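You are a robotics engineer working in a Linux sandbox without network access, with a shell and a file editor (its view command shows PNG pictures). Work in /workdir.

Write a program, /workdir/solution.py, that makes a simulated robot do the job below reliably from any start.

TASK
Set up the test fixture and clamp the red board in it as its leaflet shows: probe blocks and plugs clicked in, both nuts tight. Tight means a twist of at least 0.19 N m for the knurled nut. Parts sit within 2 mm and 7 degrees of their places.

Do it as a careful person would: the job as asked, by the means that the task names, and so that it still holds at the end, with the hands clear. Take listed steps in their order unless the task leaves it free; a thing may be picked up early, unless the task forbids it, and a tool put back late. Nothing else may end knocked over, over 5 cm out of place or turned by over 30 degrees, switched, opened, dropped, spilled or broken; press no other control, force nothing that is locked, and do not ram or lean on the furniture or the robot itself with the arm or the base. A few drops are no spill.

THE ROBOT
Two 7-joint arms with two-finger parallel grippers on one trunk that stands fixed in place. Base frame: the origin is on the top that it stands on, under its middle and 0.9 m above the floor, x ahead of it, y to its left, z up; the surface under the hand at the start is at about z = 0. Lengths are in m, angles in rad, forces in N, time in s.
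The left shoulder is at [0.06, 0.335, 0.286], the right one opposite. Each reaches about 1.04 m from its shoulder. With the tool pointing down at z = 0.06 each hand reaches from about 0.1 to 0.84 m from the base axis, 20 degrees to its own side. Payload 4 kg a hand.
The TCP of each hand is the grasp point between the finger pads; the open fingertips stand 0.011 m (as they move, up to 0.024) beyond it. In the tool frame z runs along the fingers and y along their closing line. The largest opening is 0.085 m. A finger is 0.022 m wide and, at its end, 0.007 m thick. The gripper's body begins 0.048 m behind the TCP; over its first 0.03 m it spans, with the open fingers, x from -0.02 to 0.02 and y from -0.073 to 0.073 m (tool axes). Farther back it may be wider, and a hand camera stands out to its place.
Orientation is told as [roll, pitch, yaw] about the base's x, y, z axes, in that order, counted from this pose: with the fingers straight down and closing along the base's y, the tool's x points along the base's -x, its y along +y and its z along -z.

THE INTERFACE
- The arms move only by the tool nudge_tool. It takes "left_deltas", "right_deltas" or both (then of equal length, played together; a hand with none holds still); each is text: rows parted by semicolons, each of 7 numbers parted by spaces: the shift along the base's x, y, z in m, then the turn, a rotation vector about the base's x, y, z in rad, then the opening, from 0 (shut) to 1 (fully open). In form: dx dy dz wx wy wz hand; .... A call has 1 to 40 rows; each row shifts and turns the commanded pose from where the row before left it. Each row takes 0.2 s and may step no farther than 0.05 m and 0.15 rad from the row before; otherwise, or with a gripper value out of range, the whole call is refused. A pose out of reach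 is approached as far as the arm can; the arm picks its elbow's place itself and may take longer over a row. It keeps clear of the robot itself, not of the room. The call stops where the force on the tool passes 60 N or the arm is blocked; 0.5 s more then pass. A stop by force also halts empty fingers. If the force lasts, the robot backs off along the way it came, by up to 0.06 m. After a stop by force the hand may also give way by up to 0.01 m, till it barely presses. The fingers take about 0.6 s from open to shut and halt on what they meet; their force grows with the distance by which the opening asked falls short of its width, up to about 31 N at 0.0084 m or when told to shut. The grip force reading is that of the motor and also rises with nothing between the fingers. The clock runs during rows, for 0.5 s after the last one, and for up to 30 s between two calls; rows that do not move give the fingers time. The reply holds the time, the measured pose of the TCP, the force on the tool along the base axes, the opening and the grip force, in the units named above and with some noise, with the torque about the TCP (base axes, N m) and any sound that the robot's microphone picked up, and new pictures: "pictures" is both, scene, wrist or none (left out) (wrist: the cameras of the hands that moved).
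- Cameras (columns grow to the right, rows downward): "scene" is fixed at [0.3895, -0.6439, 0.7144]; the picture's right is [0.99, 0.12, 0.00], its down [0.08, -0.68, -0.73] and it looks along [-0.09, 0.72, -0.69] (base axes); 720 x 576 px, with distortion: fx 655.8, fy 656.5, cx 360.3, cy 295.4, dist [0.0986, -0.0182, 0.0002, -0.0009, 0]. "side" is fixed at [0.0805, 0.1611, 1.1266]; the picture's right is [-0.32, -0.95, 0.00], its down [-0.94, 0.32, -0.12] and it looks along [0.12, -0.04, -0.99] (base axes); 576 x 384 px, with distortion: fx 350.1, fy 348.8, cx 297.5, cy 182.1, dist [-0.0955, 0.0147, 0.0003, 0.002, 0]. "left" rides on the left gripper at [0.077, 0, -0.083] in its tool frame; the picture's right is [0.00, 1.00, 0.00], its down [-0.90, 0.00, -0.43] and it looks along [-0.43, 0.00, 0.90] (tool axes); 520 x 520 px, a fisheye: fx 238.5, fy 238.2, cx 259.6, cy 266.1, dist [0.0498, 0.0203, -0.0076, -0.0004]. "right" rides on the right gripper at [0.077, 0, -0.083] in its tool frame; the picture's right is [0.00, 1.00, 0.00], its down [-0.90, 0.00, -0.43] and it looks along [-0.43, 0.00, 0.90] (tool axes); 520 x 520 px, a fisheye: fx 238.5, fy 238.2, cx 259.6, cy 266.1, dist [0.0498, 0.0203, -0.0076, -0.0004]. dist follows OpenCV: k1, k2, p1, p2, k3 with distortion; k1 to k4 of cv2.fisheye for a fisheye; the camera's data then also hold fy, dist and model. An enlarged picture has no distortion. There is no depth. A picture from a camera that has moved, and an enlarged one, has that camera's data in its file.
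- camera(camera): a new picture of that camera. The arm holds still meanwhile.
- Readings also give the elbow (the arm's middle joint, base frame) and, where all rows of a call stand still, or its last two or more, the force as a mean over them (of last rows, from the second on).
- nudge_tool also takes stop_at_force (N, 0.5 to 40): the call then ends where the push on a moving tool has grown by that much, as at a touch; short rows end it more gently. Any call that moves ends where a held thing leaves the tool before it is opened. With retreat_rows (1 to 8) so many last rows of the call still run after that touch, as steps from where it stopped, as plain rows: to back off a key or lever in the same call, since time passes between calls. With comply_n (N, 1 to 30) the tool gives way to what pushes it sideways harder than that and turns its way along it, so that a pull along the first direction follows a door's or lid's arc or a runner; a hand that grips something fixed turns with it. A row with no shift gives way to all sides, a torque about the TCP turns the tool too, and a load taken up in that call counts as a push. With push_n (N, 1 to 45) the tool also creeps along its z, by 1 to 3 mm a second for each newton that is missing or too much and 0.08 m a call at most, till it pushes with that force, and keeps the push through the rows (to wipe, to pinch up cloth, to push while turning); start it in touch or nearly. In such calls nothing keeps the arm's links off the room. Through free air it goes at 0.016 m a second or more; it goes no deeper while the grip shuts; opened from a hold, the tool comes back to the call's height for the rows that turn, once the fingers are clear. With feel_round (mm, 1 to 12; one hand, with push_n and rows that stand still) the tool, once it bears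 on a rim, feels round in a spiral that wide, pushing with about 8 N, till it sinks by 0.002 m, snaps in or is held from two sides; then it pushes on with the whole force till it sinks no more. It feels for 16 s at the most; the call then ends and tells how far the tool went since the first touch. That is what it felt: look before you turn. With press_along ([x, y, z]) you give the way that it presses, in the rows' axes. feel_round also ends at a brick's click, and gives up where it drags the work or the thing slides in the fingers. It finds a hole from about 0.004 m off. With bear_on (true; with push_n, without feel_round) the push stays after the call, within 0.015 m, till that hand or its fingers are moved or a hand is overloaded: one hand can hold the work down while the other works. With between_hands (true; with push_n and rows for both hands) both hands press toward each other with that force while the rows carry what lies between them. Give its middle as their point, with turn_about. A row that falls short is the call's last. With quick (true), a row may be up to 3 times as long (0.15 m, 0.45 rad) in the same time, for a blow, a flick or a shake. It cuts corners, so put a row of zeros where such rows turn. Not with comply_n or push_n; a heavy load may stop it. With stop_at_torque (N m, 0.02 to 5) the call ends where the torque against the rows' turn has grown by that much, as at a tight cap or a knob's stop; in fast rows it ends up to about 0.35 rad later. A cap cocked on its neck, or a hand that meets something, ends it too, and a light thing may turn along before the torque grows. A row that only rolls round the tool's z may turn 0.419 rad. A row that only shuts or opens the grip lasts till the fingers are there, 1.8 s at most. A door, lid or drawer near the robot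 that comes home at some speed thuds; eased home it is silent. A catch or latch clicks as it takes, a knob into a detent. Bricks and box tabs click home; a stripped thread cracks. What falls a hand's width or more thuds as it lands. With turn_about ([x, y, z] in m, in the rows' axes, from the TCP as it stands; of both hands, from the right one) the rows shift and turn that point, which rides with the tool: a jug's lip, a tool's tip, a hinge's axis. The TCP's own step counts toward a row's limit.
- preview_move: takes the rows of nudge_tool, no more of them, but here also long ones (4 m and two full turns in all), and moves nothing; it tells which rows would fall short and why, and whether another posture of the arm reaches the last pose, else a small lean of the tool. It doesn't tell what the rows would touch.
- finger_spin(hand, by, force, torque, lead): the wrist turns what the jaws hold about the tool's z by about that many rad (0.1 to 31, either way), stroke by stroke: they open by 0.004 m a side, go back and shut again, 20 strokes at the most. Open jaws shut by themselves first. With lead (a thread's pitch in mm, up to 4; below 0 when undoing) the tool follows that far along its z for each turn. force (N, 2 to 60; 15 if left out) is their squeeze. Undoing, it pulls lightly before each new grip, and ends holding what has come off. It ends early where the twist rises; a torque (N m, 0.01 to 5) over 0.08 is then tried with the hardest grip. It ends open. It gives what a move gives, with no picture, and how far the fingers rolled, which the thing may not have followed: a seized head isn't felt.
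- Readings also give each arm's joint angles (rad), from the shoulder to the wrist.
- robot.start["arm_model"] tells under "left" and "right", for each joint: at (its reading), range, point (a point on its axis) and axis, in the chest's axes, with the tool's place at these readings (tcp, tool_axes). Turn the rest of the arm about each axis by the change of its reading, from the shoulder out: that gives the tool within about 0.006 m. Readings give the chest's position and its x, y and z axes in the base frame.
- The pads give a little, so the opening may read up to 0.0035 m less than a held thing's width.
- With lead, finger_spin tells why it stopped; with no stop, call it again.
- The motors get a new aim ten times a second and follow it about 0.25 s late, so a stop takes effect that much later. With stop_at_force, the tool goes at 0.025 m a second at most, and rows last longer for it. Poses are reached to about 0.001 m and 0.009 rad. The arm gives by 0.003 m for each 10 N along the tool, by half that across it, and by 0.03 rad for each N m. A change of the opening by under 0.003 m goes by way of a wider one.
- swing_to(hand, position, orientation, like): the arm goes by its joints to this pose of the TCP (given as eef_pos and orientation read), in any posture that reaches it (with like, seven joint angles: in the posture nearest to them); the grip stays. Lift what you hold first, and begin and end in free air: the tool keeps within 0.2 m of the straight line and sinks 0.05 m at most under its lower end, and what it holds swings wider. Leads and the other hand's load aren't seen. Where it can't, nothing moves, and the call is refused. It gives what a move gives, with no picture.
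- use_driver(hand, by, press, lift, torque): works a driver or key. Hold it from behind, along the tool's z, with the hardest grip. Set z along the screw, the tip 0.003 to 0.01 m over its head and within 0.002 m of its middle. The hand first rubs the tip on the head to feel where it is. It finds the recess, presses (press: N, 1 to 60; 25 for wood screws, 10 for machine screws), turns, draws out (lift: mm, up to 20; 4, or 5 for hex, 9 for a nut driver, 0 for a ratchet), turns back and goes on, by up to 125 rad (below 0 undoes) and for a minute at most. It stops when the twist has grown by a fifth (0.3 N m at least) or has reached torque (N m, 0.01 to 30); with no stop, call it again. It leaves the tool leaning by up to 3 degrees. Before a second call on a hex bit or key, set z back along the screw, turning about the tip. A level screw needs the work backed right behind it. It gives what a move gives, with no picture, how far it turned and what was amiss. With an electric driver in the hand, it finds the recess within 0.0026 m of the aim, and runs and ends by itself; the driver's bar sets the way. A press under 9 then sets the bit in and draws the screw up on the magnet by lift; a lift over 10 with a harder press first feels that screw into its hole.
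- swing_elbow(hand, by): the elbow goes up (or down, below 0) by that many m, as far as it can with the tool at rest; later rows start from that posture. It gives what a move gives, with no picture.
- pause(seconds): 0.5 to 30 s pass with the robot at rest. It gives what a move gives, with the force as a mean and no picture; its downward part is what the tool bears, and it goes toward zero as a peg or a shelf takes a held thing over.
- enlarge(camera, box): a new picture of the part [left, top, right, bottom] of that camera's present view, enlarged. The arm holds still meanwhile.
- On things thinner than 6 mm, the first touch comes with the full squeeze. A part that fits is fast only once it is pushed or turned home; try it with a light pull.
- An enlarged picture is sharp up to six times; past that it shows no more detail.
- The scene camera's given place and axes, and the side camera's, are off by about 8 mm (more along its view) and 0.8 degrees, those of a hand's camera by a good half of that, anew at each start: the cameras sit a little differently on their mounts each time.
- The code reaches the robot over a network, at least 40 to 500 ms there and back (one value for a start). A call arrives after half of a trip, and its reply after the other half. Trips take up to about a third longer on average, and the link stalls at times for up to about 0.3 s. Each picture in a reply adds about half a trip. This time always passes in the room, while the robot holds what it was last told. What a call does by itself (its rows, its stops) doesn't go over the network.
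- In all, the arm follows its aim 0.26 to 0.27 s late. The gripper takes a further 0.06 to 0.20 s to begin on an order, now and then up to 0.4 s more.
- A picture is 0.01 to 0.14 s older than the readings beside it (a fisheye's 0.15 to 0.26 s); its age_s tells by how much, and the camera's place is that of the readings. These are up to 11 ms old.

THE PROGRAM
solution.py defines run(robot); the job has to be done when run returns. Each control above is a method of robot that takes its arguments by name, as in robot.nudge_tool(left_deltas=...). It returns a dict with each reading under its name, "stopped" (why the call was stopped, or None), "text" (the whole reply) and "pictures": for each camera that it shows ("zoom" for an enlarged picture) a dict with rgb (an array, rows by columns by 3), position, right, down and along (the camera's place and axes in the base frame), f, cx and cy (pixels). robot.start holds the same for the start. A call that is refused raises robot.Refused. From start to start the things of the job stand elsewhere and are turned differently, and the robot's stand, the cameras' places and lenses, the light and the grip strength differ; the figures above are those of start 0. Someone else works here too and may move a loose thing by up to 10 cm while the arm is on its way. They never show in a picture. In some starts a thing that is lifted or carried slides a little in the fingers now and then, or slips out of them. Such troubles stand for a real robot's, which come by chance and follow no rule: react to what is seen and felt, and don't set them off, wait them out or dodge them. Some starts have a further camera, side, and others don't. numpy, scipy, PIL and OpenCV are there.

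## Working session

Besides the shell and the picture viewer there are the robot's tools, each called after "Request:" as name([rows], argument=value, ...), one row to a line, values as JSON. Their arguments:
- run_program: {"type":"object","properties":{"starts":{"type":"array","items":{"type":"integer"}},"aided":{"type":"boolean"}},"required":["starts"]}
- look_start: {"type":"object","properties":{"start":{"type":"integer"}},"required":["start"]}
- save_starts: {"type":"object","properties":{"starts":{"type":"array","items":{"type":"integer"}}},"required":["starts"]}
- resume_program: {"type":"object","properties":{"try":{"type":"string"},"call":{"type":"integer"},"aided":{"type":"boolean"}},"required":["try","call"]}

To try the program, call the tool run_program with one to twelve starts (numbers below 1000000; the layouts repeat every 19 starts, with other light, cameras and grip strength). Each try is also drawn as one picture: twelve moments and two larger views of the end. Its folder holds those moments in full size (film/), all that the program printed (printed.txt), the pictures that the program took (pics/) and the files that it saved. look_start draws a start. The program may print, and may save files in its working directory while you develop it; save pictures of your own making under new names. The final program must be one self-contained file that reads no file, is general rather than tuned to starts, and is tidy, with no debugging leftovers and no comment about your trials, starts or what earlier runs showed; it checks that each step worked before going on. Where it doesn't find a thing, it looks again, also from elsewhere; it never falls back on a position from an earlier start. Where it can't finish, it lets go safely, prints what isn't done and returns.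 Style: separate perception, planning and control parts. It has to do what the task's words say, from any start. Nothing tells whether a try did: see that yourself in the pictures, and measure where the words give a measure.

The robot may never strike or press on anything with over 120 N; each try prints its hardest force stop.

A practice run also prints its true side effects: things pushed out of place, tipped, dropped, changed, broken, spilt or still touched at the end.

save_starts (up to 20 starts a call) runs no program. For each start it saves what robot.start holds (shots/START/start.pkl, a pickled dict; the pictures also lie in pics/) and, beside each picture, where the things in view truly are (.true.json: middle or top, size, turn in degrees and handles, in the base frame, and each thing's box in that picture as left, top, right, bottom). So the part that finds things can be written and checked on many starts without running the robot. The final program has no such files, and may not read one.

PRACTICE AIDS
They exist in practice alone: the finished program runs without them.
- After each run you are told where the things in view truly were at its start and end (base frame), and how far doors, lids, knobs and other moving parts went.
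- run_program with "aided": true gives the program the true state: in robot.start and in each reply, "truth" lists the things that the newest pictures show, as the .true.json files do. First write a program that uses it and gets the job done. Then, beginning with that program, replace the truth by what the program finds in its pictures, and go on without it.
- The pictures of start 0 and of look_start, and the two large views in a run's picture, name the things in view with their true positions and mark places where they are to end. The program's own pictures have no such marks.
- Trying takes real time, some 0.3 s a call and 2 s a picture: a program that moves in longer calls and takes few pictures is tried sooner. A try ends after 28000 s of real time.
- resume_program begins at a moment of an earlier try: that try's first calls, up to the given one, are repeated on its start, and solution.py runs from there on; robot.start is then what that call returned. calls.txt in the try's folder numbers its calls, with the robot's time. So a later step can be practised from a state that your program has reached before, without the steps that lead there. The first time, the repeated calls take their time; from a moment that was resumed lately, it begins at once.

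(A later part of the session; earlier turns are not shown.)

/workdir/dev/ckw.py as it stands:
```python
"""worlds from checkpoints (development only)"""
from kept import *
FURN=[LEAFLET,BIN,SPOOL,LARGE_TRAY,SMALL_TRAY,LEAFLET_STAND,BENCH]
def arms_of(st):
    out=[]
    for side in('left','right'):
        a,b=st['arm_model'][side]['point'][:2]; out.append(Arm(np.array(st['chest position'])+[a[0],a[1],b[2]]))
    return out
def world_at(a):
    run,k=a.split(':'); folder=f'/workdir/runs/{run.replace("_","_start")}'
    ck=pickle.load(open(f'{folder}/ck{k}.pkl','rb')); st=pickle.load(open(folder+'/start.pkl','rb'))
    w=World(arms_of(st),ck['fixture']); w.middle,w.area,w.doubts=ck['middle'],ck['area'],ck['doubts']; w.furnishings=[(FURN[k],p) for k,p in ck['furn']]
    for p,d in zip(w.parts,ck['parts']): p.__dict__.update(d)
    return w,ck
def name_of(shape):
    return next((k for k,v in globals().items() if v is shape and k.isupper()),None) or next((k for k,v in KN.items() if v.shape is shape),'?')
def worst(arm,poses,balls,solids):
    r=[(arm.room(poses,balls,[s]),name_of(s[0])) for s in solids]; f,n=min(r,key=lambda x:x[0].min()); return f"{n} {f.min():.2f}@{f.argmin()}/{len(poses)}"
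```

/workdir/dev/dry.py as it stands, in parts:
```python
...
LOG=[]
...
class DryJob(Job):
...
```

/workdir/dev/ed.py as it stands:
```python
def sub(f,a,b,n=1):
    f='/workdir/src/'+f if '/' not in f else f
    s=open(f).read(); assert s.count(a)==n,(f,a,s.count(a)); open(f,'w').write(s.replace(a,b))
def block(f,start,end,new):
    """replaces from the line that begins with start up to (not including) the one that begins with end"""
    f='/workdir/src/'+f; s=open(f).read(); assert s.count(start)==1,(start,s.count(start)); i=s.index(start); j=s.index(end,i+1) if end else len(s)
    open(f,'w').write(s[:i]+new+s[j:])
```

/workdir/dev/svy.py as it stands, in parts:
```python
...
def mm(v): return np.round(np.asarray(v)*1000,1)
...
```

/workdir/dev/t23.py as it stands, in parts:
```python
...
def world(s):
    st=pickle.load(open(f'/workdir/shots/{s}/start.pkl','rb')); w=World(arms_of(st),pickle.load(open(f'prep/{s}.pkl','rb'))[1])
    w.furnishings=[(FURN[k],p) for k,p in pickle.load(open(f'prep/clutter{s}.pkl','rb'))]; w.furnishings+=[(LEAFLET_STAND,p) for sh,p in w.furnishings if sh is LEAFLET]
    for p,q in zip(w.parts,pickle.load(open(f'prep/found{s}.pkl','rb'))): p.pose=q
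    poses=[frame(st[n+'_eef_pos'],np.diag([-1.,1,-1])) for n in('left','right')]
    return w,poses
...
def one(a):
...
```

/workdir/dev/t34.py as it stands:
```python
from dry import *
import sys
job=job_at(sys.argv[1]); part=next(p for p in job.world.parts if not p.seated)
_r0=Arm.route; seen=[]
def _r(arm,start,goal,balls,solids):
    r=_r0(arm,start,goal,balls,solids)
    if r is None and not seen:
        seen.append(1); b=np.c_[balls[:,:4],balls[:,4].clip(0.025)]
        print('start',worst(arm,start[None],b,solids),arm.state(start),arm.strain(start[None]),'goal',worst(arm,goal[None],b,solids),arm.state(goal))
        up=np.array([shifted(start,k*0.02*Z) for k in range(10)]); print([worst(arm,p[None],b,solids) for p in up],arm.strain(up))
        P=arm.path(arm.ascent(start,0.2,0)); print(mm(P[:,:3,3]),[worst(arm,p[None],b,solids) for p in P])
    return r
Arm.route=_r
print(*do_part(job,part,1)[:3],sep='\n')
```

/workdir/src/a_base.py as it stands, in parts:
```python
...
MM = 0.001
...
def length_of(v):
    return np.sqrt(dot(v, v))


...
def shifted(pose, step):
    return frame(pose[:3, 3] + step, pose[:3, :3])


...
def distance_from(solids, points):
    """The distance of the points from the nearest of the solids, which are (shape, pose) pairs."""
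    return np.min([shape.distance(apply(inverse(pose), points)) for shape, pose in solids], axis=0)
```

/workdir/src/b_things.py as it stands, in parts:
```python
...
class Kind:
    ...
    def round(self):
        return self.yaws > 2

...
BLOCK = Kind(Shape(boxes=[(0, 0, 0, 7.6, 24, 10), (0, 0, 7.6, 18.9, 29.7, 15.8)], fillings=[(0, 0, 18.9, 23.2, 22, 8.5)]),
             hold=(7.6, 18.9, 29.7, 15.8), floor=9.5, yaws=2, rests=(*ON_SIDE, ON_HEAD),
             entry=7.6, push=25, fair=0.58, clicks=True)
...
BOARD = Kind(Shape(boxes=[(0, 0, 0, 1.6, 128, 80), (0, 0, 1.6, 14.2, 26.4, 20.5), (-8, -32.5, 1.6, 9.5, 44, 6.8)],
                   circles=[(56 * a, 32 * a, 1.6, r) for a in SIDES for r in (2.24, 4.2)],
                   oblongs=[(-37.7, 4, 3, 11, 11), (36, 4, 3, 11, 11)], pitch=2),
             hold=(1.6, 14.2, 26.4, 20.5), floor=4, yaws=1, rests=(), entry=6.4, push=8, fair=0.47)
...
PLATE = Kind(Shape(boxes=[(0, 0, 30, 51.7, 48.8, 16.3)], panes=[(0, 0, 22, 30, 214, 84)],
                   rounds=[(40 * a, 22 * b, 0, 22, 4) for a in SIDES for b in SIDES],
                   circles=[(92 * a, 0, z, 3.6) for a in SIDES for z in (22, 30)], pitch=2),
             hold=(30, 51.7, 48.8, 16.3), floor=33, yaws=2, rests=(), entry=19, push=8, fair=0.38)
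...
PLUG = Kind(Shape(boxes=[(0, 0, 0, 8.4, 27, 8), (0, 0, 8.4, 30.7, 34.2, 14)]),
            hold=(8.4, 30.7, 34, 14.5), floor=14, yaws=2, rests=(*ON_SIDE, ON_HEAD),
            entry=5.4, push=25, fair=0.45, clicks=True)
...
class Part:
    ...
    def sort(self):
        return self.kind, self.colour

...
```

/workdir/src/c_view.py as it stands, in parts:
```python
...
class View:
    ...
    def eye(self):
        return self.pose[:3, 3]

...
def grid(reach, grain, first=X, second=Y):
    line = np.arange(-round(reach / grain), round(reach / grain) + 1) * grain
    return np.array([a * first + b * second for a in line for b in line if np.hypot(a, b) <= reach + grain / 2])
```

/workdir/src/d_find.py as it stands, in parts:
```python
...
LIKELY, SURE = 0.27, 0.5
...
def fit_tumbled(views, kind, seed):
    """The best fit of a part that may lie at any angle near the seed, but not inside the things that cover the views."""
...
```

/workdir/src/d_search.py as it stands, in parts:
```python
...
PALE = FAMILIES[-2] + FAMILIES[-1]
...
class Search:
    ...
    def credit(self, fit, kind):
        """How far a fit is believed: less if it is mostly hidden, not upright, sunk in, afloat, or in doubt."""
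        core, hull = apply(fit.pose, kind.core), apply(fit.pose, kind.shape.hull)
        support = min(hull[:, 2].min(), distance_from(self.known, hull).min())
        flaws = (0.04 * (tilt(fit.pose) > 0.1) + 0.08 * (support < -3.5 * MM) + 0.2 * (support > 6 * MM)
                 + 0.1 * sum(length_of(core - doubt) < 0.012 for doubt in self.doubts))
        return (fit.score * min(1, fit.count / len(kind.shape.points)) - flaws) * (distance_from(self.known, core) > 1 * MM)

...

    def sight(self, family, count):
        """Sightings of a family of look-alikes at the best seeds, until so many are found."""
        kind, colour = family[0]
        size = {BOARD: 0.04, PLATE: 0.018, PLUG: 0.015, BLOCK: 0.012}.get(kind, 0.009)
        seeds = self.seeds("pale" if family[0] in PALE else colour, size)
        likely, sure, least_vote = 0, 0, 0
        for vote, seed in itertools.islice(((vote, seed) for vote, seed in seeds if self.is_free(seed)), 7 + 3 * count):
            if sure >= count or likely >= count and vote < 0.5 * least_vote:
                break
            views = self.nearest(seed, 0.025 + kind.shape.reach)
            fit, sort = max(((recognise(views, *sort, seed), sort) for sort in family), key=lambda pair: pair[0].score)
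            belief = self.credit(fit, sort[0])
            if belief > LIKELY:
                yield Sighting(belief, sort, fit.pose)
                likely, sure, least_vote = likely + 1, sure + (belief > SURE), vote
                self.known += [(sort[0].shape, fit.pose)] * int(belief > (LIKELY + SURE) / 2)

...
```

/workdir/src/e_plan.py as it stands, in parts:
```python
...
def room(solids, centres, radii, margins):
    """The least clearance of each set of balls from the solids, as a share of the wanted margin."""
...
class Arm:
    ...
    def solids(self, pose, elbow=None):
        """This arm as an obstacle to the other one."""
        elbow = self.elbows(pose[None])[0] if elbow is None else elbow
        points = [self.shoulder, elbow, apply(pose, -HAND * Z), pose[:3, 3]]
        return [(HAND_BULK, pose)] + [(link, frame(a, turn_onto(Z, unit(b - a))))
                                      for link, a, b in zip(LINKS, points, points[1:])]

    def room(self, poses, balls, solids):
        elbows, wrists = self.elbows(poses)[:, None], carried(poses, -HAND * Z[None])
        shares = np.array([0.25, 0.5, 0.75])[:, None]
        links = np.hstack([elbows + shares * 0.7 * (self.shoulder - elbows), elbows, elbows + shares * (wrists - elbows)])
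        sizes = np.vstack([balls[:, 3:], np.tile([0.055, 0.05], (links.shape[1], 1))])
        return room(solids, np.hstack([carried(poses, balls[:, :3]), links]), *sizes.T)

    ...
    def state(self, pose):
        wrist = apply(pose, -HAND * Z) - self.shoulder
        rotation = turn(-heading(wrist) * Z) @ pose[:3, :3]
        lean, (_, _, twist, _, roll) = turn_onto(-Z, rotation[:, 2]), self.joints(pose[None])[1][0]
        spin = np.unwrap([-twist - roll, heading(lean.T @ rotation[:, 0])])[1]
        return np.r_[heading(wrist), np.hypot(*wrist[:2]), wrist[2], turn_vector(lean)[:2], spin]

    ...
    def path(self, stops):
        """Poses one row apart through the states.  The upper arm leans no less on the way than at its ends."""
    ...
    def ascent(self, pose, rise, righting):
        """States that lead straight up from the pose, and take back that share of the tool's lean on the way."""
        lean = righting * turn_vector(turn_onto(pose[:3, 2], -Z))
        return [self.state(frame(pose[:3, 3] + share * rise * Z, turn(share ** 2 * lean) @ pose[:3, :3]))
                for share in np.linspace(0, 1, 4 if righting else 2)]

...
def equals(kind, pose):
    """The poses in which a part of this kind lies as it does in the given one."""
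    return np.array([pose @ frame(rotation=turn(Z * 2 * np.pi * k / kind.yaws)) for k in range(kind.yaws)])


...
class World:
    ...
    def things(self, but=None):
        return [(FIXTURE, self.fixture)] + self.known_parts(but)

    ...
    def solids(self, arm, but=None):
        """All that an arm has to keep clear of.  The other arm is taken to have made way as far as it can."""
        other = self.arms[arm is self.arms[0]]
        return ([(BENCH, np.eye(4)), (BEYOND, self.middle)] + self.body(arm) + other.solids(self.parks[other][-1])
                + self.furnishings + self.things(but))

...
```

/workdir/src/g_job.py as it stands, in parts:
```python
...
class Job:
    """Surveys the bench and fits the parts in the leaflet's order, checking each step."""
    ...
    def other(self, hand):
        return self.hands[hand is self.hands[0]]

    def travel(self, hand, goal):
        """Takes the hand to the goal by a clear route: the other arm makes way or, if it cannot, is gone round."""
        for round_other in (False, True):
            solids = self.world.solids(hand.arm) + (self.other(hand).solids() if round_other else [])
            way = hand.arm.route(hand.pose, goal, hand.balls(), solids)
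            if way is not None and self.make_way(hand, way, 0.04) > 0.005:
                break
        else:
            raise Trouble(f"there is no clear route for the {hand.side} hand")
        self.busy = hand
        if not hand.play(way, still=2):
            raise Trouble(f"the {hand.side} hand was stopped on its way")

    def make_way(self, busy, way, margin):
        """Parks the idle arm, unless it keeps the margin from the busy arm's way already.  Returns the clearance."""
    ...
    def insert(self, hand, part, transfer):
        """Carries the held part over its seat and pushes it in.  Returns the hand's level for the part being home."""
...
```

View /workdir/dev/a.png

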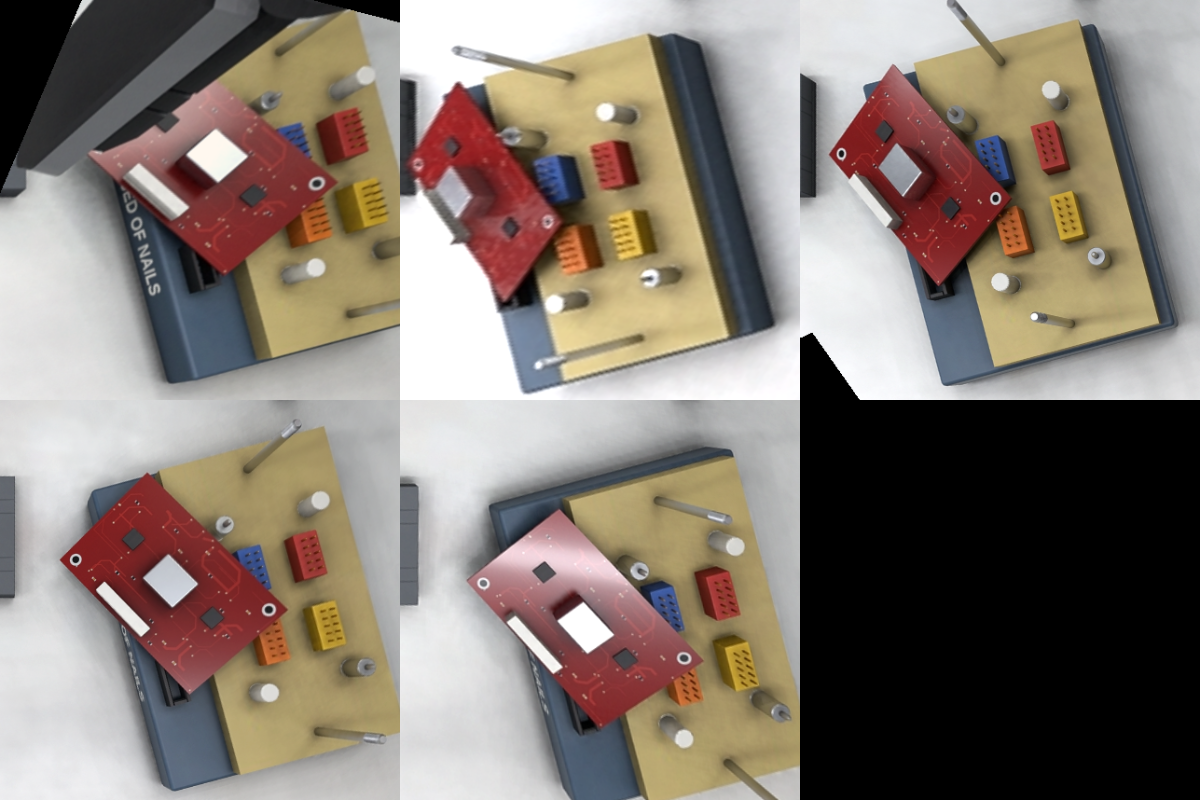

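```bash
cd /workdir && grep -H -E "DROP (red board|pressure plate)" runs/02[0-5]*/out.txt | sed 's/runs\///' ; cat > /tmp/e40.py <<'E'
import sys; sys.path.insert(0,'/workdir/dev')
from ed import *
sub('d_search.py','''        size = {BOARD: 0.04, PLATE: 0.018, PLUG: 0.015, BLOCK: 0.012}.get(kind, 0.009)
        seeds = self.seeds("pale" if family[0] in PALE else colour, size)
''','''        size = {BOARD: 0.055, PLATE: 0.018, PLUG: 0.015, BLOCK: 0.012}.get(kind, 0.009)
        seeds = self.seeds("pale" if family[0] in PALE else colour, size)
        if kind is BOARD:
            seeds = [(vote, self.on_top(seed)) for vote, seed in seeds]
''')
sub('d_search.py','''    def sight(self, family, count):''','''    def on_top(self, seed):
        """The seed of a wide patch, whose level is hard to tell, raised out of the known things."""
        return next((point for point in seed + np.outer(np.arange(20) * 4 * MM, Z)
                     if distance_from(self.known, point + grid(0.015, 0.015)).min() > 4 * MM), seed)

    def sight(self, family, count):''')
E
python3 /tmp/e40.py; cd dev; OMP_NUM_THREADS=1 python3 srch.py 025_117:429:451 025_117:451:496 025_117:496:553 2>&1 | tail -30
```

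```text
023_start48/out.txt:[771 1223s] DROP pressure plate 3 12 [366.5 200.2 170. ]
023_start54/out.txt:[608 1081s] DROP red board 10 14 [286.3 137.6 169.8]
025_start117/out.txt:[426 800s] DROP red board 11 18 [303.4 164.8 170. ]
025_start118/out.txt:[512 1263s] DROP red board 2 13 [159.4 -15.7 139.7]
025_start123/out.txt:[479 865s] DROP pressure plate 5 14 [434.2 -94.1 210. ]
025_start126/out.txt:[371 552s] DROP red board 2 28 [210.1 -98.8 158.8]
025_117:429:451 red board place [310.2 200.1 169. ] 5
   seed [315.6 169.8  44. ] 4 fit 0.62 1452 / 522 [307.1 161.7  46.2] tilt 14 yaw 42 credit 0.58
  -> [(np.float64(0.58), array([307.1, 161.7,  46.2]))] 1s
025_117:451:496 red board place [310.2 200.1 169. ] 8
   seed [312.6 173.1  44. ] 4 fit 0.62 1387 / 522 [306.9 161.9  46.4] tilt 13 yaw 42 credit 0.58
  -> [(np.float64(0.58), array([306.9, 161.9,  46.4]))] 1s
025_117:496:553 red board place [310.2 200.1 169. ] 8
   seed [312.2 166.3  44. ] 4 fit 0.64 1617 / 522 [306.8 161.9  46.2] tilt 14 yaw 42 credit 0.6
  -> [(np.float64(0.6), array([306.8, 161.9,  46.2]))] 2s
```

```bash
cd /workdir && cat > /tmp/e41.py <<'E'
import sys; sys.path.insert(0,'/workdir/dev')
from ed import *
sub('d_search.py','''            belief = self.credit(fit, sort[0])
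''','''            if kind is BOARD and vote > 0.05 and fit.score < (LIKELY + SURE) / 2:
                fit = max(fit, fit_tumbled(views, kind, seed), key=lambda each: each.score)
            belief = self.credit(fit, sort[0])
''')
E
python3 /tmp/e41.py; for r in 023_start54:608 025_start118:512 025_start126:371; do f=runs/${r%:*}/out.txt; grep -A8 "^\[${r#*:} .*DROP" $f | cut -c1-170 | grep -v "   nudge"; ls runs/${r%:*} | grep ck | tr '\n' ' '; echo; done; cat dev/t3.py
```

```text
[608 1081s] DROP red board 10 14 [286.3 137.6 169.8]
[610 1086s] TROUBLE the left hand was stopped on its way
[631 1111s] NOTE  n 0 lost ['red board']
[631 1111s] TROUBLE it was not found
[671 1154s] NOTE red-board:0.59 n 1 lost []
[671 1154s] PLAN red board R seat 0.23 lean 0 0 w 20.5 short 0 real 2068
[676 1169s]   confirm v070 0.65 [0.4 0.  0. ] [0.  0.  0.2] at [359.4  17.1   7.1] tilt 0 true[ 0.6 -1.1 -0.1] t0
[679 1175s]   took w 21.8 of 20.5 [0.5 0.  0.3]
[681 1180s]   fixture v071 0.76 280 [-1.4  0.9 -0. ] [-0.  -0.   0.1]
ck1009.pkl ck1026.pkl ck1031.pkl ck106.pkl ck126.pkl ck143.pkl ck155.pkl ck184.pkl ck198.pkl ck214.pkl ck226.pkl ck245.pkl ck308.pkl ck320.pkl ck357.pkl ck369.pkl ck386.pkl ck396.pkl ck417.pkl ck475.pkl ck479.pkl ck494.pkl ck501.pkl ck515.pkl ck527.pkl ck560.pkl ck572.pkl ck588.pkl ck600.pkl ck612.pkl ck631.pkl ck689.pkl ck700.pkl ck723.pkl ck737.pkl ck754.pkl ck771.pkl ck787.pkl ck798.pkl ck827.pkl ck840.pkl ck861.pkl ck874.pkl ck896.pkl ck90.pkl ck912.pkl ck922.pkl ck942.pkl ck996.pkl 
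[512 1263s] DROP red board 2 13 [159.4 -15.7 139.7]
[514 1266s] TROUBLE the left hand was stopped on its way
[533 1288s] NOTE red-board:0.59 n 1 lost []
[533 1288s] PLAN red board R seat 0.31 lean 0 0 w 20.5 short 0 real 2223
[538 1303s]   confirm v064 0.67 [ 0.2 -1.4  0. ] [ 0.  -0.   0.1] at [156.9 -14.4   7.1] tilt 0 true[ 0.1  1.4 -0.1] t0
[541 1310s]   took w 21.9 of 20.5 [-1.5  0.  -0.2]
[543 1315s]   fixture v065 0.75 262 [-0.8 -1.4  0. ] [0.  0.  0.8]
[544 1315s]   held v066 0.67 256 [ 0.1 -0.  -0. ] [0.  0.5 0. ] true[0.5 1.5 0.1] t1
[547 1321s]   drive True heights [ 9.5 -0.1 -0.1] moved [ 0.6  0.2 -9.6] [ 0.1 -0.2 -0.1]
ck124.pkl ck136.pkl ck157.pkl ck209.pkl ck226.pkl ck243.pkl ck261.pkl ck278.pkl ck295.pkl ck306.pkl ck342.pkl ck347.pkl ck362.pkl ck374.pkl ck386.pkl ck414.pkl ck419.pkl ck429.pkl ck434.pkl ck445.pkl ck450.pkl ck459.pkl ck464.pkl ck477.pkl ck493.pkl ck505.pkl ck515.pkl ck550.pkl ck568.pkl ck585.pkl ck602.pkl ck612.pkl ck635.pkl ck640.pkl ck683.pkl ck688.pkl ck695.pkl ck703.pkl ck715.pkl ck727.pkl ck741.pkl ck763.pkl ck766.pkl ck783.pkl ck795.pkl ck830.pkl ck846.pkl ck851.pkl ck88.pkl ck94.pkl 
[371 552s] DROP red board 2 28 [210.1 -98.8 158.8]
[373 556s] TROUBLE the left hand was stopped on its way
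[400 585s] NOTE red-board:0.51 n 1 lost []
[400 585s] PLAN red board R seat 0.56 lean 9 9 w 20.5 short 0 real 1024
[405 593s]   confirm v049 0.68 [0.4 0.5 0.6] [ 0.5 -0.3  0.1] at [216.4 -97.3  20.4] tilt 0 true[-0.4  1.3 -0.4] t0
[408 598s]   took w 22.1 of 20.5 [0.9 0.  0. ]
[410 606s]   fixture v050 0.74 301 [ 0.3 -0.  -0. ] [ 0.  -0.  -0.2]
[411 606s]   held v051 0.73 258 [-0.1  0.3  0. ] [ 0.1  0.1 -0.1] true[0.7 1.3 0.3] t1
[414 612s]   drive True heights [10.   0.2  0.1] moved [ 0.3  0.8 -9.9] [0.2 0.3 0. ]
ck108.pkl ck126.pkl ck143.pkl ck159.pkl ck175.pkl ck190.pkl ck211.pkl ck261.pkl ck279.pkl ck290.pkl ck320.pkl ck335.pkl ck347.pkl ck363.pkl ck374.pkl ck417.pkl ck435.pkl ck454.pkl ck471.pkl ck483.pkl ck504.pkl ck550.pkl ck563.pkl ck576.pkl ck589.pkl ck611.pkl ck635.pkl ck644.pkl ck684.pkl ck703.pkl ck88.pkl 
from svy import *
import sys,lib
from multiprocessing import Pool
cv2.setNumThreads(1)
def one(s):
    d=prepared(s); t=time.time(); w=world_of(s,d,False)
    job=Job.__new__(Job); job.world=w; box=[]; note=w.note; w.note=lambda r:(box.extend(r),note(r))
    job.find_parts([(None,x[1],x[2]) for x in d['shots']],*w.area)
    used=[(x.belief,*x.sort,x.pose) for x in box if any(p.pose is x.pose for p in w.parts)]; rest=[x for x in box if not any(p.pose is x.pose for p in w.parts)]
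    print(judge(s,used),'| spare',[(KNAME[x.sort[0]],round(float(x.belief),2)) for x in rest][:3],round(time.time()-t),flush=True)
    pickle.dump([p.pose for p in w.parts],open(f'dev/prep/found{s}.pkl','wb'))
with Pool(2) as P: P.map(one,list(map(int,sys.argv[1:])),1)
```

```bash
cd /workdir/dev && (OMP_NUM_THREADS=1 python3 srch.py 023_54:612:631 023_54:631:671 025_118:515:533 025_126:374:400 2>&1 | cut -c1-150); cd /workdir && OMP_NUM_THREADS=1 python3 dev/t3.py $(seq 0 18) 2>&1 | cut -c1-260
```

```text
023_54:612:631 red board place [276.6 184.9 136.8] 4
   seed [422.7  55.9   6. ] 1 fit 0.32 78 / 522 [413.6  41.7  17. ] tilt 2 yaw -4 credit 0.05
   seed [357.6  43.3  18. ] 2 fit 0.25 221 / 522 [365.8  34.   -0.3] tilt 3 yaw 94 credit 0.03
   seed [250.5 169.3  58. ] 4 fit 0.0 0 / 522 [0.  0.  7.1] tilt 0 yaw 0 credit -0.0
  -> [] 19s
023_54:631:671 red board place [276.6 184.9 136.8] 7
   seed [371.4  17.2   6. ] 4 fit 0.59 1587 / 522 [359.   17.1   7.1] tilt 0 yaw 87 credit 0.59
  -> [(np.float64(0.59), array([359. ,  17.1,   7.1]))] 1s
025_118:515:533 red board place [201.6  -2.5 171.3] 3
   seed [144.  -18.1   6. ] 3 fit 0.59 1079 / 522 [156.7 -13.    7.1] tilt 0 yaw -97 credit 0.59
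  -> [(np.float64(0.59), array([156.7, -13. ,   7.1]))] 1s
025_126:374:400 red board place [230.1 -85.1 169. ] 5
   seed [216.6 -98.6  14. ] 4 fit 0.51 1539 / 522 [216.1 -97.7  19.8] tilt 0 yaw 103 credit 0.51
  -> [(np.float64(0.51), array([216.1, -97.7,  19.8]))] 1s
0 low (0.42, 'plug') wplug 0.39 [ 171 -141] | spare [] 28
1 low (0.44, 'pin') wplug 0.65 [109  -4] | spare [] 29
3 low (0.51, 'pin') wplug 0.54 [159 -30] | spare [] 19
2 low (0.5, 'plate') wplug 0.47 [ 172 -192] | spare [('sleeve', 0.32)] 23
4 low (0.42, 'post') wplug 0.48 [ 327 -273] | spare [('post', 0.29), ('block', 0.27)] 31
5 low (0.45, 'post') wplug 0.51 [123 253] | spare [('post', 0.28)] 30
7 low (0.52, 'plate') wplug 0.52 [190 -32] | spare [] 17
6 low (0.44, 'pin') wplug 0.45 [ 208 -270] | spare [('sleeve', 0.33)] 23
8 low (0.38, 'nut') wplug 0.55 [214  27]; nut 0.38 [[-1.5 -4.1 -7.9] yaw0 tilt 15/21] | spare [] 19
10 low (0.51, 'post') wplug 0.59 [234 311] | spare [] 15
9 low (0.35, 'post') wplug 0.50 [ 287 -328]; post 0.35 [[-0.2 -8.8 -0.1] yaw0 tilt 90/90] | spare [] 30
11 low (0.51, 'plate') wplug 0.58 [172 -59] | spare [] 15
12 low (0.45, 'pin') nut 0.55 [[-0.4 -0.3 -0.2] yaw0 tilt 7/0]; wplug 0.50 [ 328 -192] | spare [] 31
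13 low (0.47, 'post') wplug 0.56 [171 -90] | spare [] 24
14 low (0.46, 'post') wplug 0.59 [221 -73] | spare [] 20
15 low (0.51, 'post') wplug 0.59 [187 -76] | spare [] 16
16 low (0.46, 'plate') wplug 0.53 [159 226] | spare [] 19
17 low (0.53, 'post') wplug 0.56 [157 100] | spare [] 17
18 low (0.45, 'plate') wplug 0.52 [ 77 101] | spare [] 15
```

```bash
cd /workdir/dev && OMP_NUM_THREADS=1 python3 t34.py 025_114:555 2>&1 | cut -c1-400 | head -30; python3 show.py '025_start114' 520 620 2>/dev/null| grep -v "nudge" | uniq | cut -c1-160 | head -40
```

```text
start MAST -0.06@0/1 [ 1.4   0.43  0.05  0.04  0.15 -0.22] [0.] goal pin 0.62@0/1 [ 1.01  0.6   0.12 -0.08  0.13  0.57]
['MAST -0.06@0/1', 'MAST -0.44@0/1', 'MAST -0.44@0/1', 'MAST -0.44@0/1', 'MAST -0.44@0/1', 'MAST -0.41@0/1', 'MAST 0.39@0/1', 'MAST 0.92@0/1', 'MAST 0.92@0/1', 'MAST 0.93@0/1'] [0. 0. 0. 0. 0. 0. 0. 0. 0. 0.]
[[116.1  55.1  63.1]
 [116.1  55.1  96.4]
 [116.1  55.1 129.8]
 [116.1  55.1 163.1]
 [116.1  55.1 196.4]
 [116.1  55.1 229.8]] ['MAST -0.44@0/1', 'MAST -0.44@0/1', 'MAST -0.41@0/1', 'MAST 0.92@0/1', 'MAST 0.93@0/1', 'MAST 0.94@0/1']
R0.5/9/9

     #[116  55  29]->[381 133 100] [-0.06  0.62] ['MAST -0.44@0/10 s0.0@0', 'MAST -0.44@0/13 s0.0@0', 'MAST -0.44@0/18 s0.0@0']

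     #[116  55  29]->[381 133 100] [-0.06  0.62] ['MAST -0.44@0/10 s0.0@0', 'MAST -0.44@0/13 s0.0@0', 'MAST -0.44@0/18 s0.0@0']
== 025_start114
[521 924s] confirm v060 0.0 [-4.9 7.8 -6.3] [3.5 8.3 0.1] at [157.9 -17. 7.1] tilt 0 true?
[521 924s] TROUBLE it is not where it was
[544 964s] NOTE red-board:0.53 n 1 lost []
[544 964s] PLAN red board L seat 0.77 lean 9 9 w 26.4 short 0 real 1560
[548 972s] confirm v061 0.7 [-0.4 -1.2 0] [0 0 -0.2] at [114.3 51.2 7.1] tilt 0 true[-0.3 -0.2 -0.1] t0
[551 978s] took w 28.1 of 26.4 [0.9 0 -0.2]
[551 978s] TROUBLE there is no clear route for the left hand
[552 996s] l 5 {'stop_at_force': 3} [117. 51.4 29.] F [0.3, -0.3, 4.0] w 0.0281 row 1 (left hand): the force on the tool changed by as much as was asked; the co
[555 1001s] PLAN red board R seat 0.79 lean 9 9 w 26.4 short 0 real 1627
[560 1012s] confirm v062 0.69 [0.1 0.8 0] [-0.4 -0.2 0] at [114.8 52.9 7.1] tilt 0 true[-0.8 0.1 -0.1] t0
[564 1019s] took w 28.1 of 26.4 [0.2 0 0.2]
[564 1019s] TROUBLE there is no clear route for the right hand
[565 1039s] r 5 {'stop_at_force': 3} [118.7 51.7 30.7] F [-0.7, -0.3, 0.5] w 0.0281 row 1 (right hand): the force on the tool changed by as much as was asked; t
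[569 1045s] PLAN red board R seat 0.78 lean 9 9 w 26.4 short 0 real 1704
[573 1053s] confirm v063 0.59 [0 0.4 -0.1] [0.2 0 0] at [115.2 53.5 7.1] tilt 0 true[-0.2 -0.5 -0.1] t0
[577 1060s] took w 28.0 of 26.4 [0.3 0 -0.6]
[577 1060s] TROUBLE there is no clear route for the right hand
[578 1077s] r 5 {'stop_at_force': 3} [119.1 51.9 29.8] F [-0.7, -0.3, 0.8] w 0.028 row 1 (right hand): the force on the tool changed by as much as was asked; th
[581 1081s] PLAN red board L seat 0.89 lean 0 0 w 20.5 short 0 real 1772
[586 1092s] confirm v064 0.72 [-0.2 0.8 0] [-0.2 -0.4 -0.4] at [114.9 54.5 7.1] tilt 0 true[-0.9 -0.5 -0.1] t0
[589 1098s] took w 22.1 of 20.5 [-0.3 0 -0.4]
[589 1098s] TROUBLE there is no clear route for the left hand
[590 1104s] l 5 {'stop_at_force': 3} [114.5 55.4 27.5] F [0.4, 0.2, 0.0] w 0.0221 row 1 (left hand): the force on the tool changed by as much as was asked; the 
[593 1109s] PLAN red board L seat 1.27 lean 9 9 w 26.4 short 0 real 1816
[597 1115s] confirm v065 0.7 [0 -1. 0.] [0.2 0.1 -0.3] at [114.5 53.6 7.1] tilt 0 true[-0.5 0.4 -0.1] t0
[600 1120s] took w 28.2 of 26.4 [-0.3 0 1.6]
[600 1120s] TROUBLE there is no clear route for the left hand
[601 1139s] l 6 {'stop_at_force': 3} [117.7 51.8 30.3] F [-0.1, -0.2, 1.3] w 0.0282 row 1 (left hand): the force on the tool changed by as much as was asked; th
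[604 1144s] PLAN red board L seat 1.29 lean 9 9 w 26.4 short 0 real 1893
[608 1154s] confirm v066 0.65 [-0.4 0.7 0.2] [0 -0.1 -0.4] at [113.7 53.7 7.1] tilt 0 true[0.3 0.3 -0.1] t0
[611 1159s] took w 28.2 of 26.4 [-1. 0 0.2]
[611 1159s] TROUBLE there is no clear route for the left hand
[612 1187s] l 5 {'stop_at_force': 3} [115.7 52.3 29.4] F [0.8, 0.7, -0.3] w 0.0282 row 1 (left hand): the force on the tool changed by as much as was asked; the
[616 1194s] PLAN red board R seat 1.23 lean 27 27 w 20.5 short 0 real 1980
```

```bash
cd /workdir && cat > /tmp/e42.py <<'E'
import sys; sys.path.insert(0,'/workdir/dev')
from ed import *
block('e_plan.py','    def route(self, start, goal, balls, solids):','def equals(kind, pose):','''    def routes(self, start, goal, rises, swerve, righting):
        """Ways up, across and down, at several heights.  They rise by the given amounts at least."""
        for height, inward in itertools.product((0, 0.1, 0.135, 0.17, 0.21, 0.27, 0.32), (False, True)):
            up, down = (self.ascent(pose, max(rise, height - pose[2, 3]), righting)
                        for pose, rise in zip((start, goal), rises))
            ends = np.array([up[-1], down[-1]])
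            ends[:, 1] = 0.42 if inward else ends[:, 1]
            yield self.path([*up, ends[0], ends.mean(0) + swerve * np.eye(6)[0], ends[1], *down[::-1]])

    def route(self, start, goal, balls, solids):
        """The cheapest way from the start to the goal, or None.  Right over them it may be as tight as it is there.

        If need be, the tool is righted for the crossing, and the crossing bends inward or to one side.
        """
        best, least, limit = None, np.inf, 0.1 + max(1, self.strain(start[None])[0])
        balls = np.c_[balls[:, :4], balls[:, 4].clip(0.025)]
        tight = np.array([self.room(np.array([end, shifted(end, 0.015 * Z)]), balls, solids).min() for end in (start, goal)])
        for swerve, righting in itertools.product((0, -0.3, 0.3), (0, 1, 0.5)):
            for poses in self.routes(start, goal, 0.025 * np.clip(1 - tight, 0, 1), swerve, righting):
                strain = self.strain(poses)
                cost = 0.03 * len(poses) + (strain ** 2).mean()
                if strain.max() < limit and cost < least:
                    checks = np.vstack([poses, (poses + np.vstack([start[None], poses[:-1]])) / 2])
                    over = length_of(checks[:, None, :2, 3] - [start[:2, 3], goal[:2, 3]]) < 0.012
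                    needed = np.where(over, tight, 1).min(1).clip(None, np.clip(tight.min(), 0.05, 0.3)) - 0.05
                    free = self.room(checks, balls, solids)
                    cost += 3 * ((1 - free).clip(0) ** 2).sum()
                    if (free >= needed).all() and cost < least:
                        best, least = poses, cost
            if best is not None:
                break
        return best


''')
E
python3 /tmp/e42.py; cd dev; OMP_NUM_THREADS=1 python3 dry.py 025_114:555 025_114:544 025_114:581 025_114:616 | cut -c1-200; cat t23.py
```

```text
025_114:555
  red board
  R0.5/9/9
  True
  1s
"""dry runs of whole layouts; with 'drop', each part is first put down at random"""
from dry import *
import svy,sys
from multiprocessing import Pool
def world(s):
    st=pickle.load(open(f'/workdir/shots/{s}/start.pkl','rb')); w=World(arms_of(st),pickle.load(open(f'prep/{s}.pkl','rb'))[1])
    w.furnishings=[(FURN[k],p) for k,p in pickle.load(open(f'prep/clutter{s}.pkl','rb'))]; w.furnishings+=[(LEAFLET_STAND,p) for sh,p in w.furnishings if sh is LEAFLET]
    for p,q in zip(w.parts,pickle.load(open(f'prep/found{s}.pkl','rb'))): p.pose=q
    poses=[frame(st[n+'_eef_pos'],np.diag([-1.,1,-1])) for n in('left','right')]
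    return w,poses
def scatter(w,p,rng):
    for _ in range(500):
        rests=[np.eye(3),*p.kind.rests]; R=turn(rng.uniform(0,6.28)*Z)@rests[rng.integers(len(rests))]
        xy=p.pose[:2,3]+rng.uniform()*(w.seat(p)[:2,3]-p.pose[:2,3])+rng.normal(0,0.05,2); pose=p.kind.shape.resting(R,*xy)
        if distance_from(w.body()+w.furnishings+w.things(p),apply(pose,np.vstack([p.kind.shape.hull,p.kind.shape.points]))).min()>0.001 and xy[0]>-0.03 and xy[1]<w.middle[1,3]+0.32: p.pose=pose; return
def one(a):
    s,seed=a; w,poses=world(s); job=DryJob(w,poses); rng=np.random.default_rng([s,seed]); out=[]; t0=time.time(); bad=0
    for p in w.parts:
        if p.pose is None: p.pose=w.seat(p); p.seated=True; continue
        if seed and not p.kind.large: scatter(w,p,rng)
        at=f"{KNAME[p.kind]}{mm(p.pose[:2,3]).astype(int)}t{np.degrees(tilt(p.pose)):.0f}"; pose0=p.pose; L=do_part(job,p,8)
        if not p.seated or any(x[0] not in 'LR' for x in L) or (not seed and (len(L)>1 or float(L[0][1:4])>1.2)): out.append(f"  {at} {'' if p.seated else 'FAIL '}"+' '.join(x.replace('there is no ','no ').replace(' for the','')[:200] for x in L[:9]))
        p.pose=w.seat(p); p.seated=True
    print(f"{s}/{seed} rows {sum(h.rows for h in job.hands)} {time.time()-t0:.0f}s",*out,sep='\n',flush=True)
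if __name__=='__main__':
    with Pool(2) as P: P.map(one,[(int(s),int(sys.argv[1])) for s in sys.argv[2:] or range(19)],1)Traceback (most recent call last):
  File "/workdir/dev/dry.py", line 49, in <module>
    job=job_at(a); part=next(p for p in job.world.parts if not p.seated); t0=time.time()
  File "/workdir/dev/dry.py", line 45, in job_at
    w,ck=world_at(a); return DryJob(w,[h['pose'] for h in ck['hands']],ck['busy'])
         ~~~~~~~~^^^
  File "/workdir/dev/ckw.py", line 11, in world_at
    ck=pickle.load(open(f'{folder}/ck{k}.pkl','rb')); st=pickle.load(open(folder+'/start.pkl','rb'))
                   ~~~~^^^^^^^^^^^^^^^^^^^^^^^^^^^^
FileNotFoundError: [Errno 2] No such file or directory: '/workdir/runs/025_start114/ck544.pkl'
```

```bash
cd /workdir && cat > /tmp/e43.py <<'E'
import sys; sys.path.insert(0,'/workdir/dev')
from ed import *
sub('e_plan.py','''                    over = length_of(checks[:, None, :2, 3] - [start[:2, 3], goal[:2, 3]]) < 0.012
                    needed = np.where(over, tight, 1).min(1).clip(None, np.clip(tight.min(), 0.05, 0.3)) - 0.05
''','''                    away = length_of(checks[:, None, :2, 3] - [start[:2, 3], goal[:2, 3]])
                    needed = np.minimum((tight + 10 * away).min(1), np.clip(tight.min(), 0.05, 0.3)) - 0.05
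''')
sub('e_plan.py','Right over them it may be as tight as it is there.','Close to them it may be as tight as it is there.')
E
python3 /tmp/e43.py; cd dev; OMP_NUM_THREADS=1 python3 dry.py 025_114:555 025_114:581 025_114:616 | cut -c1-200; (time OMP_NUM_THREADS=1 python3 t23.py 0) 2>&1 | cut -c1-200 | head -60
```

```text
025_114:555
  red board
  R0.5/9/9
  True
  1s
025_114:581
  red board
  R0.4/0/0
  True
  0s
025_114:616
  red board
  R0.5/9/9
  True
  1s
0/0 rows 642 15s
  block[ 79 245]t0 R1.3/18/18
  plug[  94 -249]t0 L1.4/18/18
1/0 rows 683 27s
  block[128 373]t0 L3.1/36/36
2/0 rows 839 17s
  post[118 377]t0 L1.4/45/45
3/0 rows 715 16s
  nut[374 500]t5 L>0.3/18/18 R0.1/0/0
4/0 rows 840 18s
  block[186 436]t0 R1.5/27/27
  plug[ 327 -273]t0 L0.6/0/0 no clear route left hand L0.4/0/0
5/0 rows 731 17s
6/0 rows 812 15s
  pin[457 414]t90 L2.5/45/45 L0.1/0/0
7/0 rows 761 19s
  nut[145 372]t0 R>1.0/27/27 R0.1/0/0
  nut[121 276]t0 R>0.6/27/27 R0.1/0/0
8/0 rows 837 30s
  block[ 99 396]t0 L>3.2/45/45 L0.2/0/0
  post[129 354]t0 L1.5/45/45
  nut[412 329]t15 L>1.0/5/18 R0.1/0/0
9/0 rows 876 19s
  post[407 233]t90 R>0.4/0/1 R3.0/45/45 R0.1/0/0
11/0 rows 650 15s
12/0 rows 747 16s
  nut[265 331]t7 L>0.4/21/18 R0.1/0/0
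10/0 rows 804 35s
  block[168 428]t0 L1.9/27/27
  board[160 192]t0 L1.4/27/27
  plug[149 305]t0 R>1.0/18/18 L0.6/9/9
13/0 rows 846 18s
  nut[172 516]t0 L>0.3/18/18 L0.1/0/0
  nut[208 414]t0 L>0.6/27/27 R0.1/0/0
14/0 rows 701 16s
  nut[215 482]t0 L>0.6/27/27 R0.1/0/0
15/0 rows 746 17s
  nut[263 417]t3 L>0.3/17/18 R0.1/0/0
  nut[175 380]t0 R>0.3/18/18 R0.1/0/0
  plug[ 69 -69]t0 R1.5/27/27
16/0 rows 762 16s
  block[133 446]t0 L2.0/36/36
  nut[202 429]t0 L>0.6/27/27 R0.1/0/0
17/0 rows 645 14s
18/0 rows 878 23s
  board[ 67 477]t0 L>1.7/27/27 L0.8/18/18
  nut[274 783]t0 L>0.2/9/9 R0.6/0/0
  plug[231  16]t0 L1.8/18/18

real	3m6.340s
user	6m0.309s
sys	0m0.435s
```

```bash
cd /workdir/dev && cat > t36.py <<'E'
from t23 import *
_mw=Job.make_way
def mw(s,busy,way,margin):
    r=_mw(s,busy,way,margin)
    if r<0.01:
        idle=s.other(busy); b=busy.balls(); b[:,4]=0.05
        LOG.append(f"\n way {r:.3f} n{len(way)} {mm(way[0,:3,3])}->{mm(way[-1,:3,3])} idle {np.round(idle.arm.state(idle.pose),2)} {[round(float(0.05*busy.arm.room(way,b,[x]).min()),3) for x in idle.solids()]}")
    return r
DryJob.make_way=mw
one((int(sys.argv[1]),int(sys.argv[2])))
E
OMP_NUM_THREADS=1 python3 t36.py 4 0 | cut -c1-400
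```

```text
4/0 rows 840 18s
  block[186 436]t0 R1.5/27/27
  plug[ 327 -273]t0 L0.6/0/0 
 way 0.003 n15 [ 327.7 -273.8   76.6]->[295.1  95.7  82.7] idle [-0.2   0.41  0.32  0.    0.   -0.  ] [0.003, 0.123, 0.129, 0.051] 
 way 0.003 n15 [ 327.7 -273.8   76.6]->[295.1  95.7  82.7] idle [-0.2   0.41  0.32  0.    0.   -0.  ] [0.003, 0.123, 0.129, 0.051] no clear route left hand L0.4/0/0
```

```bash
cd /workdir && cat > /tmp/e44.py <<'E'
import sys; sys.path.insert(0,'/workdir/dev')
from ed import *
sub('g_job.py','''        for round_other in (False, True):
            solids = self.world.solids(hand.arm) + (self.other(hand).solids() if round_other else [])
            way = hand.arm.route(hand.pose, goal, hand.balls(), solids)
            if way is not None and self.make_way(hand, way, 0.04) > 0.005:
''','''        for round_other, clearance in ((False, 0.005), (True, 0)):
            solids = self.world.solids(hand.arm) + (self.other(hand).solids() if round_other else [])
            way = hand.arm.route(hand.pose, goal, hand.balls(), solids)
            if way is not None and self.make_way(hand, way, 0.04) > clearance:
''')
E
python3 /tmp/e44.py; cd dev; OMP_NUM_THREADS=1 python3 t36.py 4 0 | cut -c1-300; python3 show.py '025_start132' 80 420 | uniq | grep -v -E "fixture v|held v|confirm|took" | cut -c1-200 | head -120
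```

```text
4/0 rows 802 17s
  block[186 436]t0 R1.5/27/27
  plug[ 327 -273]t0 L0.6/0/0 
 way 0.003 n15 [ 327.7 -273.8   76.6]->[295.1  95.7  82.7] idle [-0.2   0.41  0.32  0.    0.   -0.  ] [0.003, 0.123, 0.129, 0.051] 
 way 0.003 n15 [ 327.7 -273.8   76.6]->[295.1  95.7  82.7] idle [-0.2   0.41  0.32  0.    0.   -0.  ] [0.003, 0.123, 0.129, 0.051]
== 025_start132
[81 97s] calib [(([-0.4, 1.9, -4.5]), ([0.4, 2.3, -1.4]))] [-0.3 0.2 0] [0. 0 0.] n 5
[92 124s] calib [(([-2.4, -0.9, -2.]), ([5.9, -1.3, -6.1]))] [0.2 0.6 0] [0 0 -0.4] n 5
[92 124s] PLAN red probe block L seat 0.52 lean 9 9 w 15.8 short 0 real 403
[106 149s] l 5 push25 f3 [299.1 456.5 64.] F [-0.4, 1.0, 0.7] w 0.016 went: [-0.0002, -0.0001, -0.0008] | heard: snap | row 5 (left hand): SANK
[106 149s] drive True heights [11.3 2.9 0.8] moved [0.3 0.5 -10.5] [0.7 -0.6 -0.2]
[109 152s] seated? v005 0.86 81 [0 0 0.] [0 0 -0.2] true[-0.8 1.2 0] t0
[109 152s] SEATED red probe block
[109 152s] PLAN yellow probe block L seat 0.9 lean 18 18 w 15.8 short 0 real 444
[117 167s] DROP yellow probe block 13 26 [321.2 427.6 123.1]
[119 172s] TROUBLE the left hand was stopped on its way
[136 192s] NOTE yellow-block:0.64 n 1 lost []
[136 192s] PLAN yellow probe block L STAGE 2.69 lean 45 45 w 29.7 short 0 real 501
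[150 235s] again yellow probe block
[150 235s] PLAN yellow probe block L seat 0.83 lean 9 9 w 29.7 short 0 real 546
[154 245s] again yellow probe block
[154 245s] PLAN yellow probe block L seat 0.83 lean 9 9 w 29.7 short 0 real 556
[169 274s] l 5 push25 f3 [302.9 405.9 62.8] F [1.6, 0.5, 2.1] w 0.03 went: [-0.0015, -0.0005, -0.0079] | heard: snap | row 5 (left hand): SANK
[169 274s] drive True heights [10. 8.1 0] moved [-1.2 -0.2 -10.] [-0.4 0.4 0]
[172 277s] seated? v013 0.83 80 [0.1 0.1 0] [0. 0 0.1] true[0 0.8 0] t0
[172 277s] SEATED yellow probe block
[172 277s] PLAN blue probe block L seat 0.85 lean 18 18 w 15.8 short 0 real 596
[181 292s] DROP blue probe block 4 13 [143.6 650.8 169.1]
[182 294s] l 7 [198.3 594.3 167.1] F [0.5, 0.1, 0.6] w 0.0281 heard: thud
[183 295s] TROUBLE the left hand was stopped on its way
[207 322s] NOTE n 0 lost ['blue probe block']
[207 322s] TROUBLE it was not found
[255 357s] NOTE blue-block:0.41 n 1 lost []
[255 357s] PLAN blue probe block L seat 1.05 lean 19 9 w 29.7 short 0 real 740
[259 367s] again blue probe block
[259 367s] PLAN blue probe block L STAGE 0.59 lean 0 0 w 29.7 short 0 real 761
[265 388s] l 6 {'stop_at_force': 6} [68.5 743.5 54.3] F [0.3, 0.0, 0.4] w 0.0394 row 2 (left hand): the force on the tool changed by as much as was asked; the commanded pose now lies on the row's line
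[265 388s] TROUBLE the fingers met something
[266 390s] PLAN blue probe block L STAGE 0.4 lean 0 0 w 29.7 short 0 real 795
[278 429s] again blue probe block
[278 429s] PLAN blue probe block L STAGE 2.52 lean 45 45 w 29.7 short 0 real 836
[291 456s] again blue probe block
[291 456s] PLAN blue probe block L seat 0.99 lean 9 9 w 29.7 short 0 real 868
[306 484s] l 5 push25 f3 [263.3 453.7 62.] F [-0.5, -0.4, -0.9] w 0.03 went: [0.0002, 0.0003, -0.0009] | heard: snap | row 5 (left hand): SANK
[306 484s] drive True heights [11. 3.8 -0.3] moved [-0.8 -0.2 -11.3] [0.2 1.2 0]
[309 487s] seated? v023 0.86 80 [0.2 0 0] [0 0 -0.] true[-0.2 0.6 0] t0
[309 487s] SEATED blue probe block
[309 487s] PLAN orange probe block L seat 1.13 lean 18 18 w 29.7 short 0 real 909
[323 511s] l 5 push25 f3 [264.8 406.2 64.] F [-0.1, 0.1, 1.6] w 0.0302 went: [-0.001, -0.0001, -0.0072] | row 5 (left hand): SANK
[324 513s] l 5 push35.0 f [265.1 405.9 62.] F [-1.4, -0.8, 31.9] w 0.0302 heard: snap
[324 513s] drive True heights [11. 7.6 0.5 -1.5] moved [-0.6 -0.2 -12.5] [-0.2 1.3 0.5]
[325 515s] l 1 [264.8 406. 62.1] F [-0.2, -0.1, -0.3] w 0.0348 heard: pop, pop
[326 516s] again orange probe block
[326 516s] PLAN yellow probe block L seat 1.02 lean 9 9 w 29.7 short 0 real 948
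[330 520s] seated? v028 0.72 166 [0.1 0 0] [0 -0.1 0.1] true[-0.3 0.6 0] t0
[336 531s] drive False heights [0.7 0.7 0.7 -1.5] moved [0.3 0.2 -2.2] [0 0.3 -0.1]
[337 534s] l 13 [302.2 406.7 71.5] F [-0.6, 0.3, -0.1] w 0.0301 heard: pop
[342 542s] l 5 push25 f3 [303.9 405.7 62.1] F [-0.4, 0.2, 0.7] w 0.0301 went: [-0.0011, 0.0008, -0.0079] | heard: snap | row 5 (left hand): SANK
[342 542s] drive True heights [9.7 6.3 -1.6] moved [-0.6 0.9 -11.3] [-0.2 0.9 0]
[345 545s] seated? v033 0.84 80 [0.2 0.1 0] [0 0 0.1] true[-0.2 0.7 0] t0
[345 545s] SEATED yellow probe block
[345 545s] PLAN blue probe block L seat 1.26 lean 18 18 w 29.7 short 0 real 997
[349 551s] seated? v035 0.81 166 [0.1 0.4 0] [0 -0.1 0.3] true[-0.3 0.5 0] t0
[354 560s] l 5 push6 f [266.5 453.7 63.9] F [-0.7, -0.1, 6.2] w 0.0301 heard: snap
[355 561s] drive True heights [0.4 0.4 0.4] moved [-0.2 -0.3 0] [0 0.2 0.1]
[358 564s] seated? v038 0.86 80 [0.2 0 0] [0.1 0 0.2] true[0.1 0.4 0] t0
[358 564s] SEATED blue probe block
[358 564s] PLAN orange probe block R seat 0.83 lean 18 18 w 15.8 short 0 real 1024
[363 576s] seated? v040 0.83 124 [-0.6 0.3 0] [0. 0.1 0.2] true[-1.3 0.4 0] t0
[367 582s] r 1 [262.2 399.1 65.4] F [1.4, -0.2, 0.2] w 0.0162 heard: snap
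[370 588s] drive False heights [0.1 0 -0.1 -2.4] moved [0.1 1.1 -2.5] [1. -0.5 0.1]
[371 590s] r 6 [259.6 399.4 70.2] F [0.5, -4.2, 16.1] w 0.0159 heard: pop
[379 600s] drive False heights [7.4 -2.8 -2.9 -3.] moved [-0.1 0.6 -10.4] [0.3 -0.2 -0.1]
[386 613s] r 5 push25 f4 [261.3 400. 62.4] F [0.3, -0.7, 0.9] w 0.0159 went: [0.0005, -0.0019, -0.0075] | row 5 (right hand): SANK
[387 615s] drive False heights [10.9 4.7 -2.9 -3.1] moved [1.1 -0.7 -14.] [-0.1 -0.3 -0.2]
[394 628s] r 5 push25 f5 [261.2 399.8 62.7] F [-1.0, -0.7, 1.1] w 0.0159 went: [0.0018, -0.001, -0.0076] | row 5 (right hand): SANK
[395 630s] r 5 push35.0 f [261.3 400.1 62.5] F [-5.5, -18.8, 34.0] w 0.0159 heard: snap
[395 630s] drive True heights [10.4 4.7 -2.6 -2.8] moved [2.3 0.2 -13.2] [1. 0 -0.1]
[396 632s] r 1 [261.5 400. 62.6] F [-0.2, -0.1, -0.7] w 0.0212 heard: pop
[397 633s] again orange probe block
[397 633s] PLAN yellow probe block R seat 0.95 lean 18 18 w 15.8 short 0 real 1132
[401 637s] seated? v049 0.8 124 [-0.1 0.6 0] [0 0.1 -0.2] true[-1.2 0.6 0] t0
[407 648s] drive False heights [-0.4 -0.4 -0.5 -3.2] moved [-0.1 1.4 -2.8] [0.8 -0.2 0.2]
[408 650s] r 7 [298.2 399.3 62.4] F [0.1, 0.5, 8.3] w 0.0158 heard: pop
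[415 663s] r 5 push25 f3 [298.6 398.8 62.9] F [-0.6, -0.9, 2.3] w 0.0158 went: [0.0005, -0.002, -0.0064] | row 5 (right hand): SANK
[416 664s] r 5 push35.0 f [298.8 399.5 62.5] F [-5.2, -18.5, 32.8] w 0.0158 heard: snap
[416 664s] drive True heights [10.1 4. -2.5 -2.9] moved [0.8 -0.5 -13.] [0.2 -0.4 0.4]
[417 667s] r 1 [298.7 399.3 63.1] F [-0.2, 0.4, 0.2] w 0.0208 heard: pop
[418 668s] again yellow probe block
[418 668s] PLAN red probe block L seat 0.51 lean 9 9 w 15.8 short 0 real 1182
```

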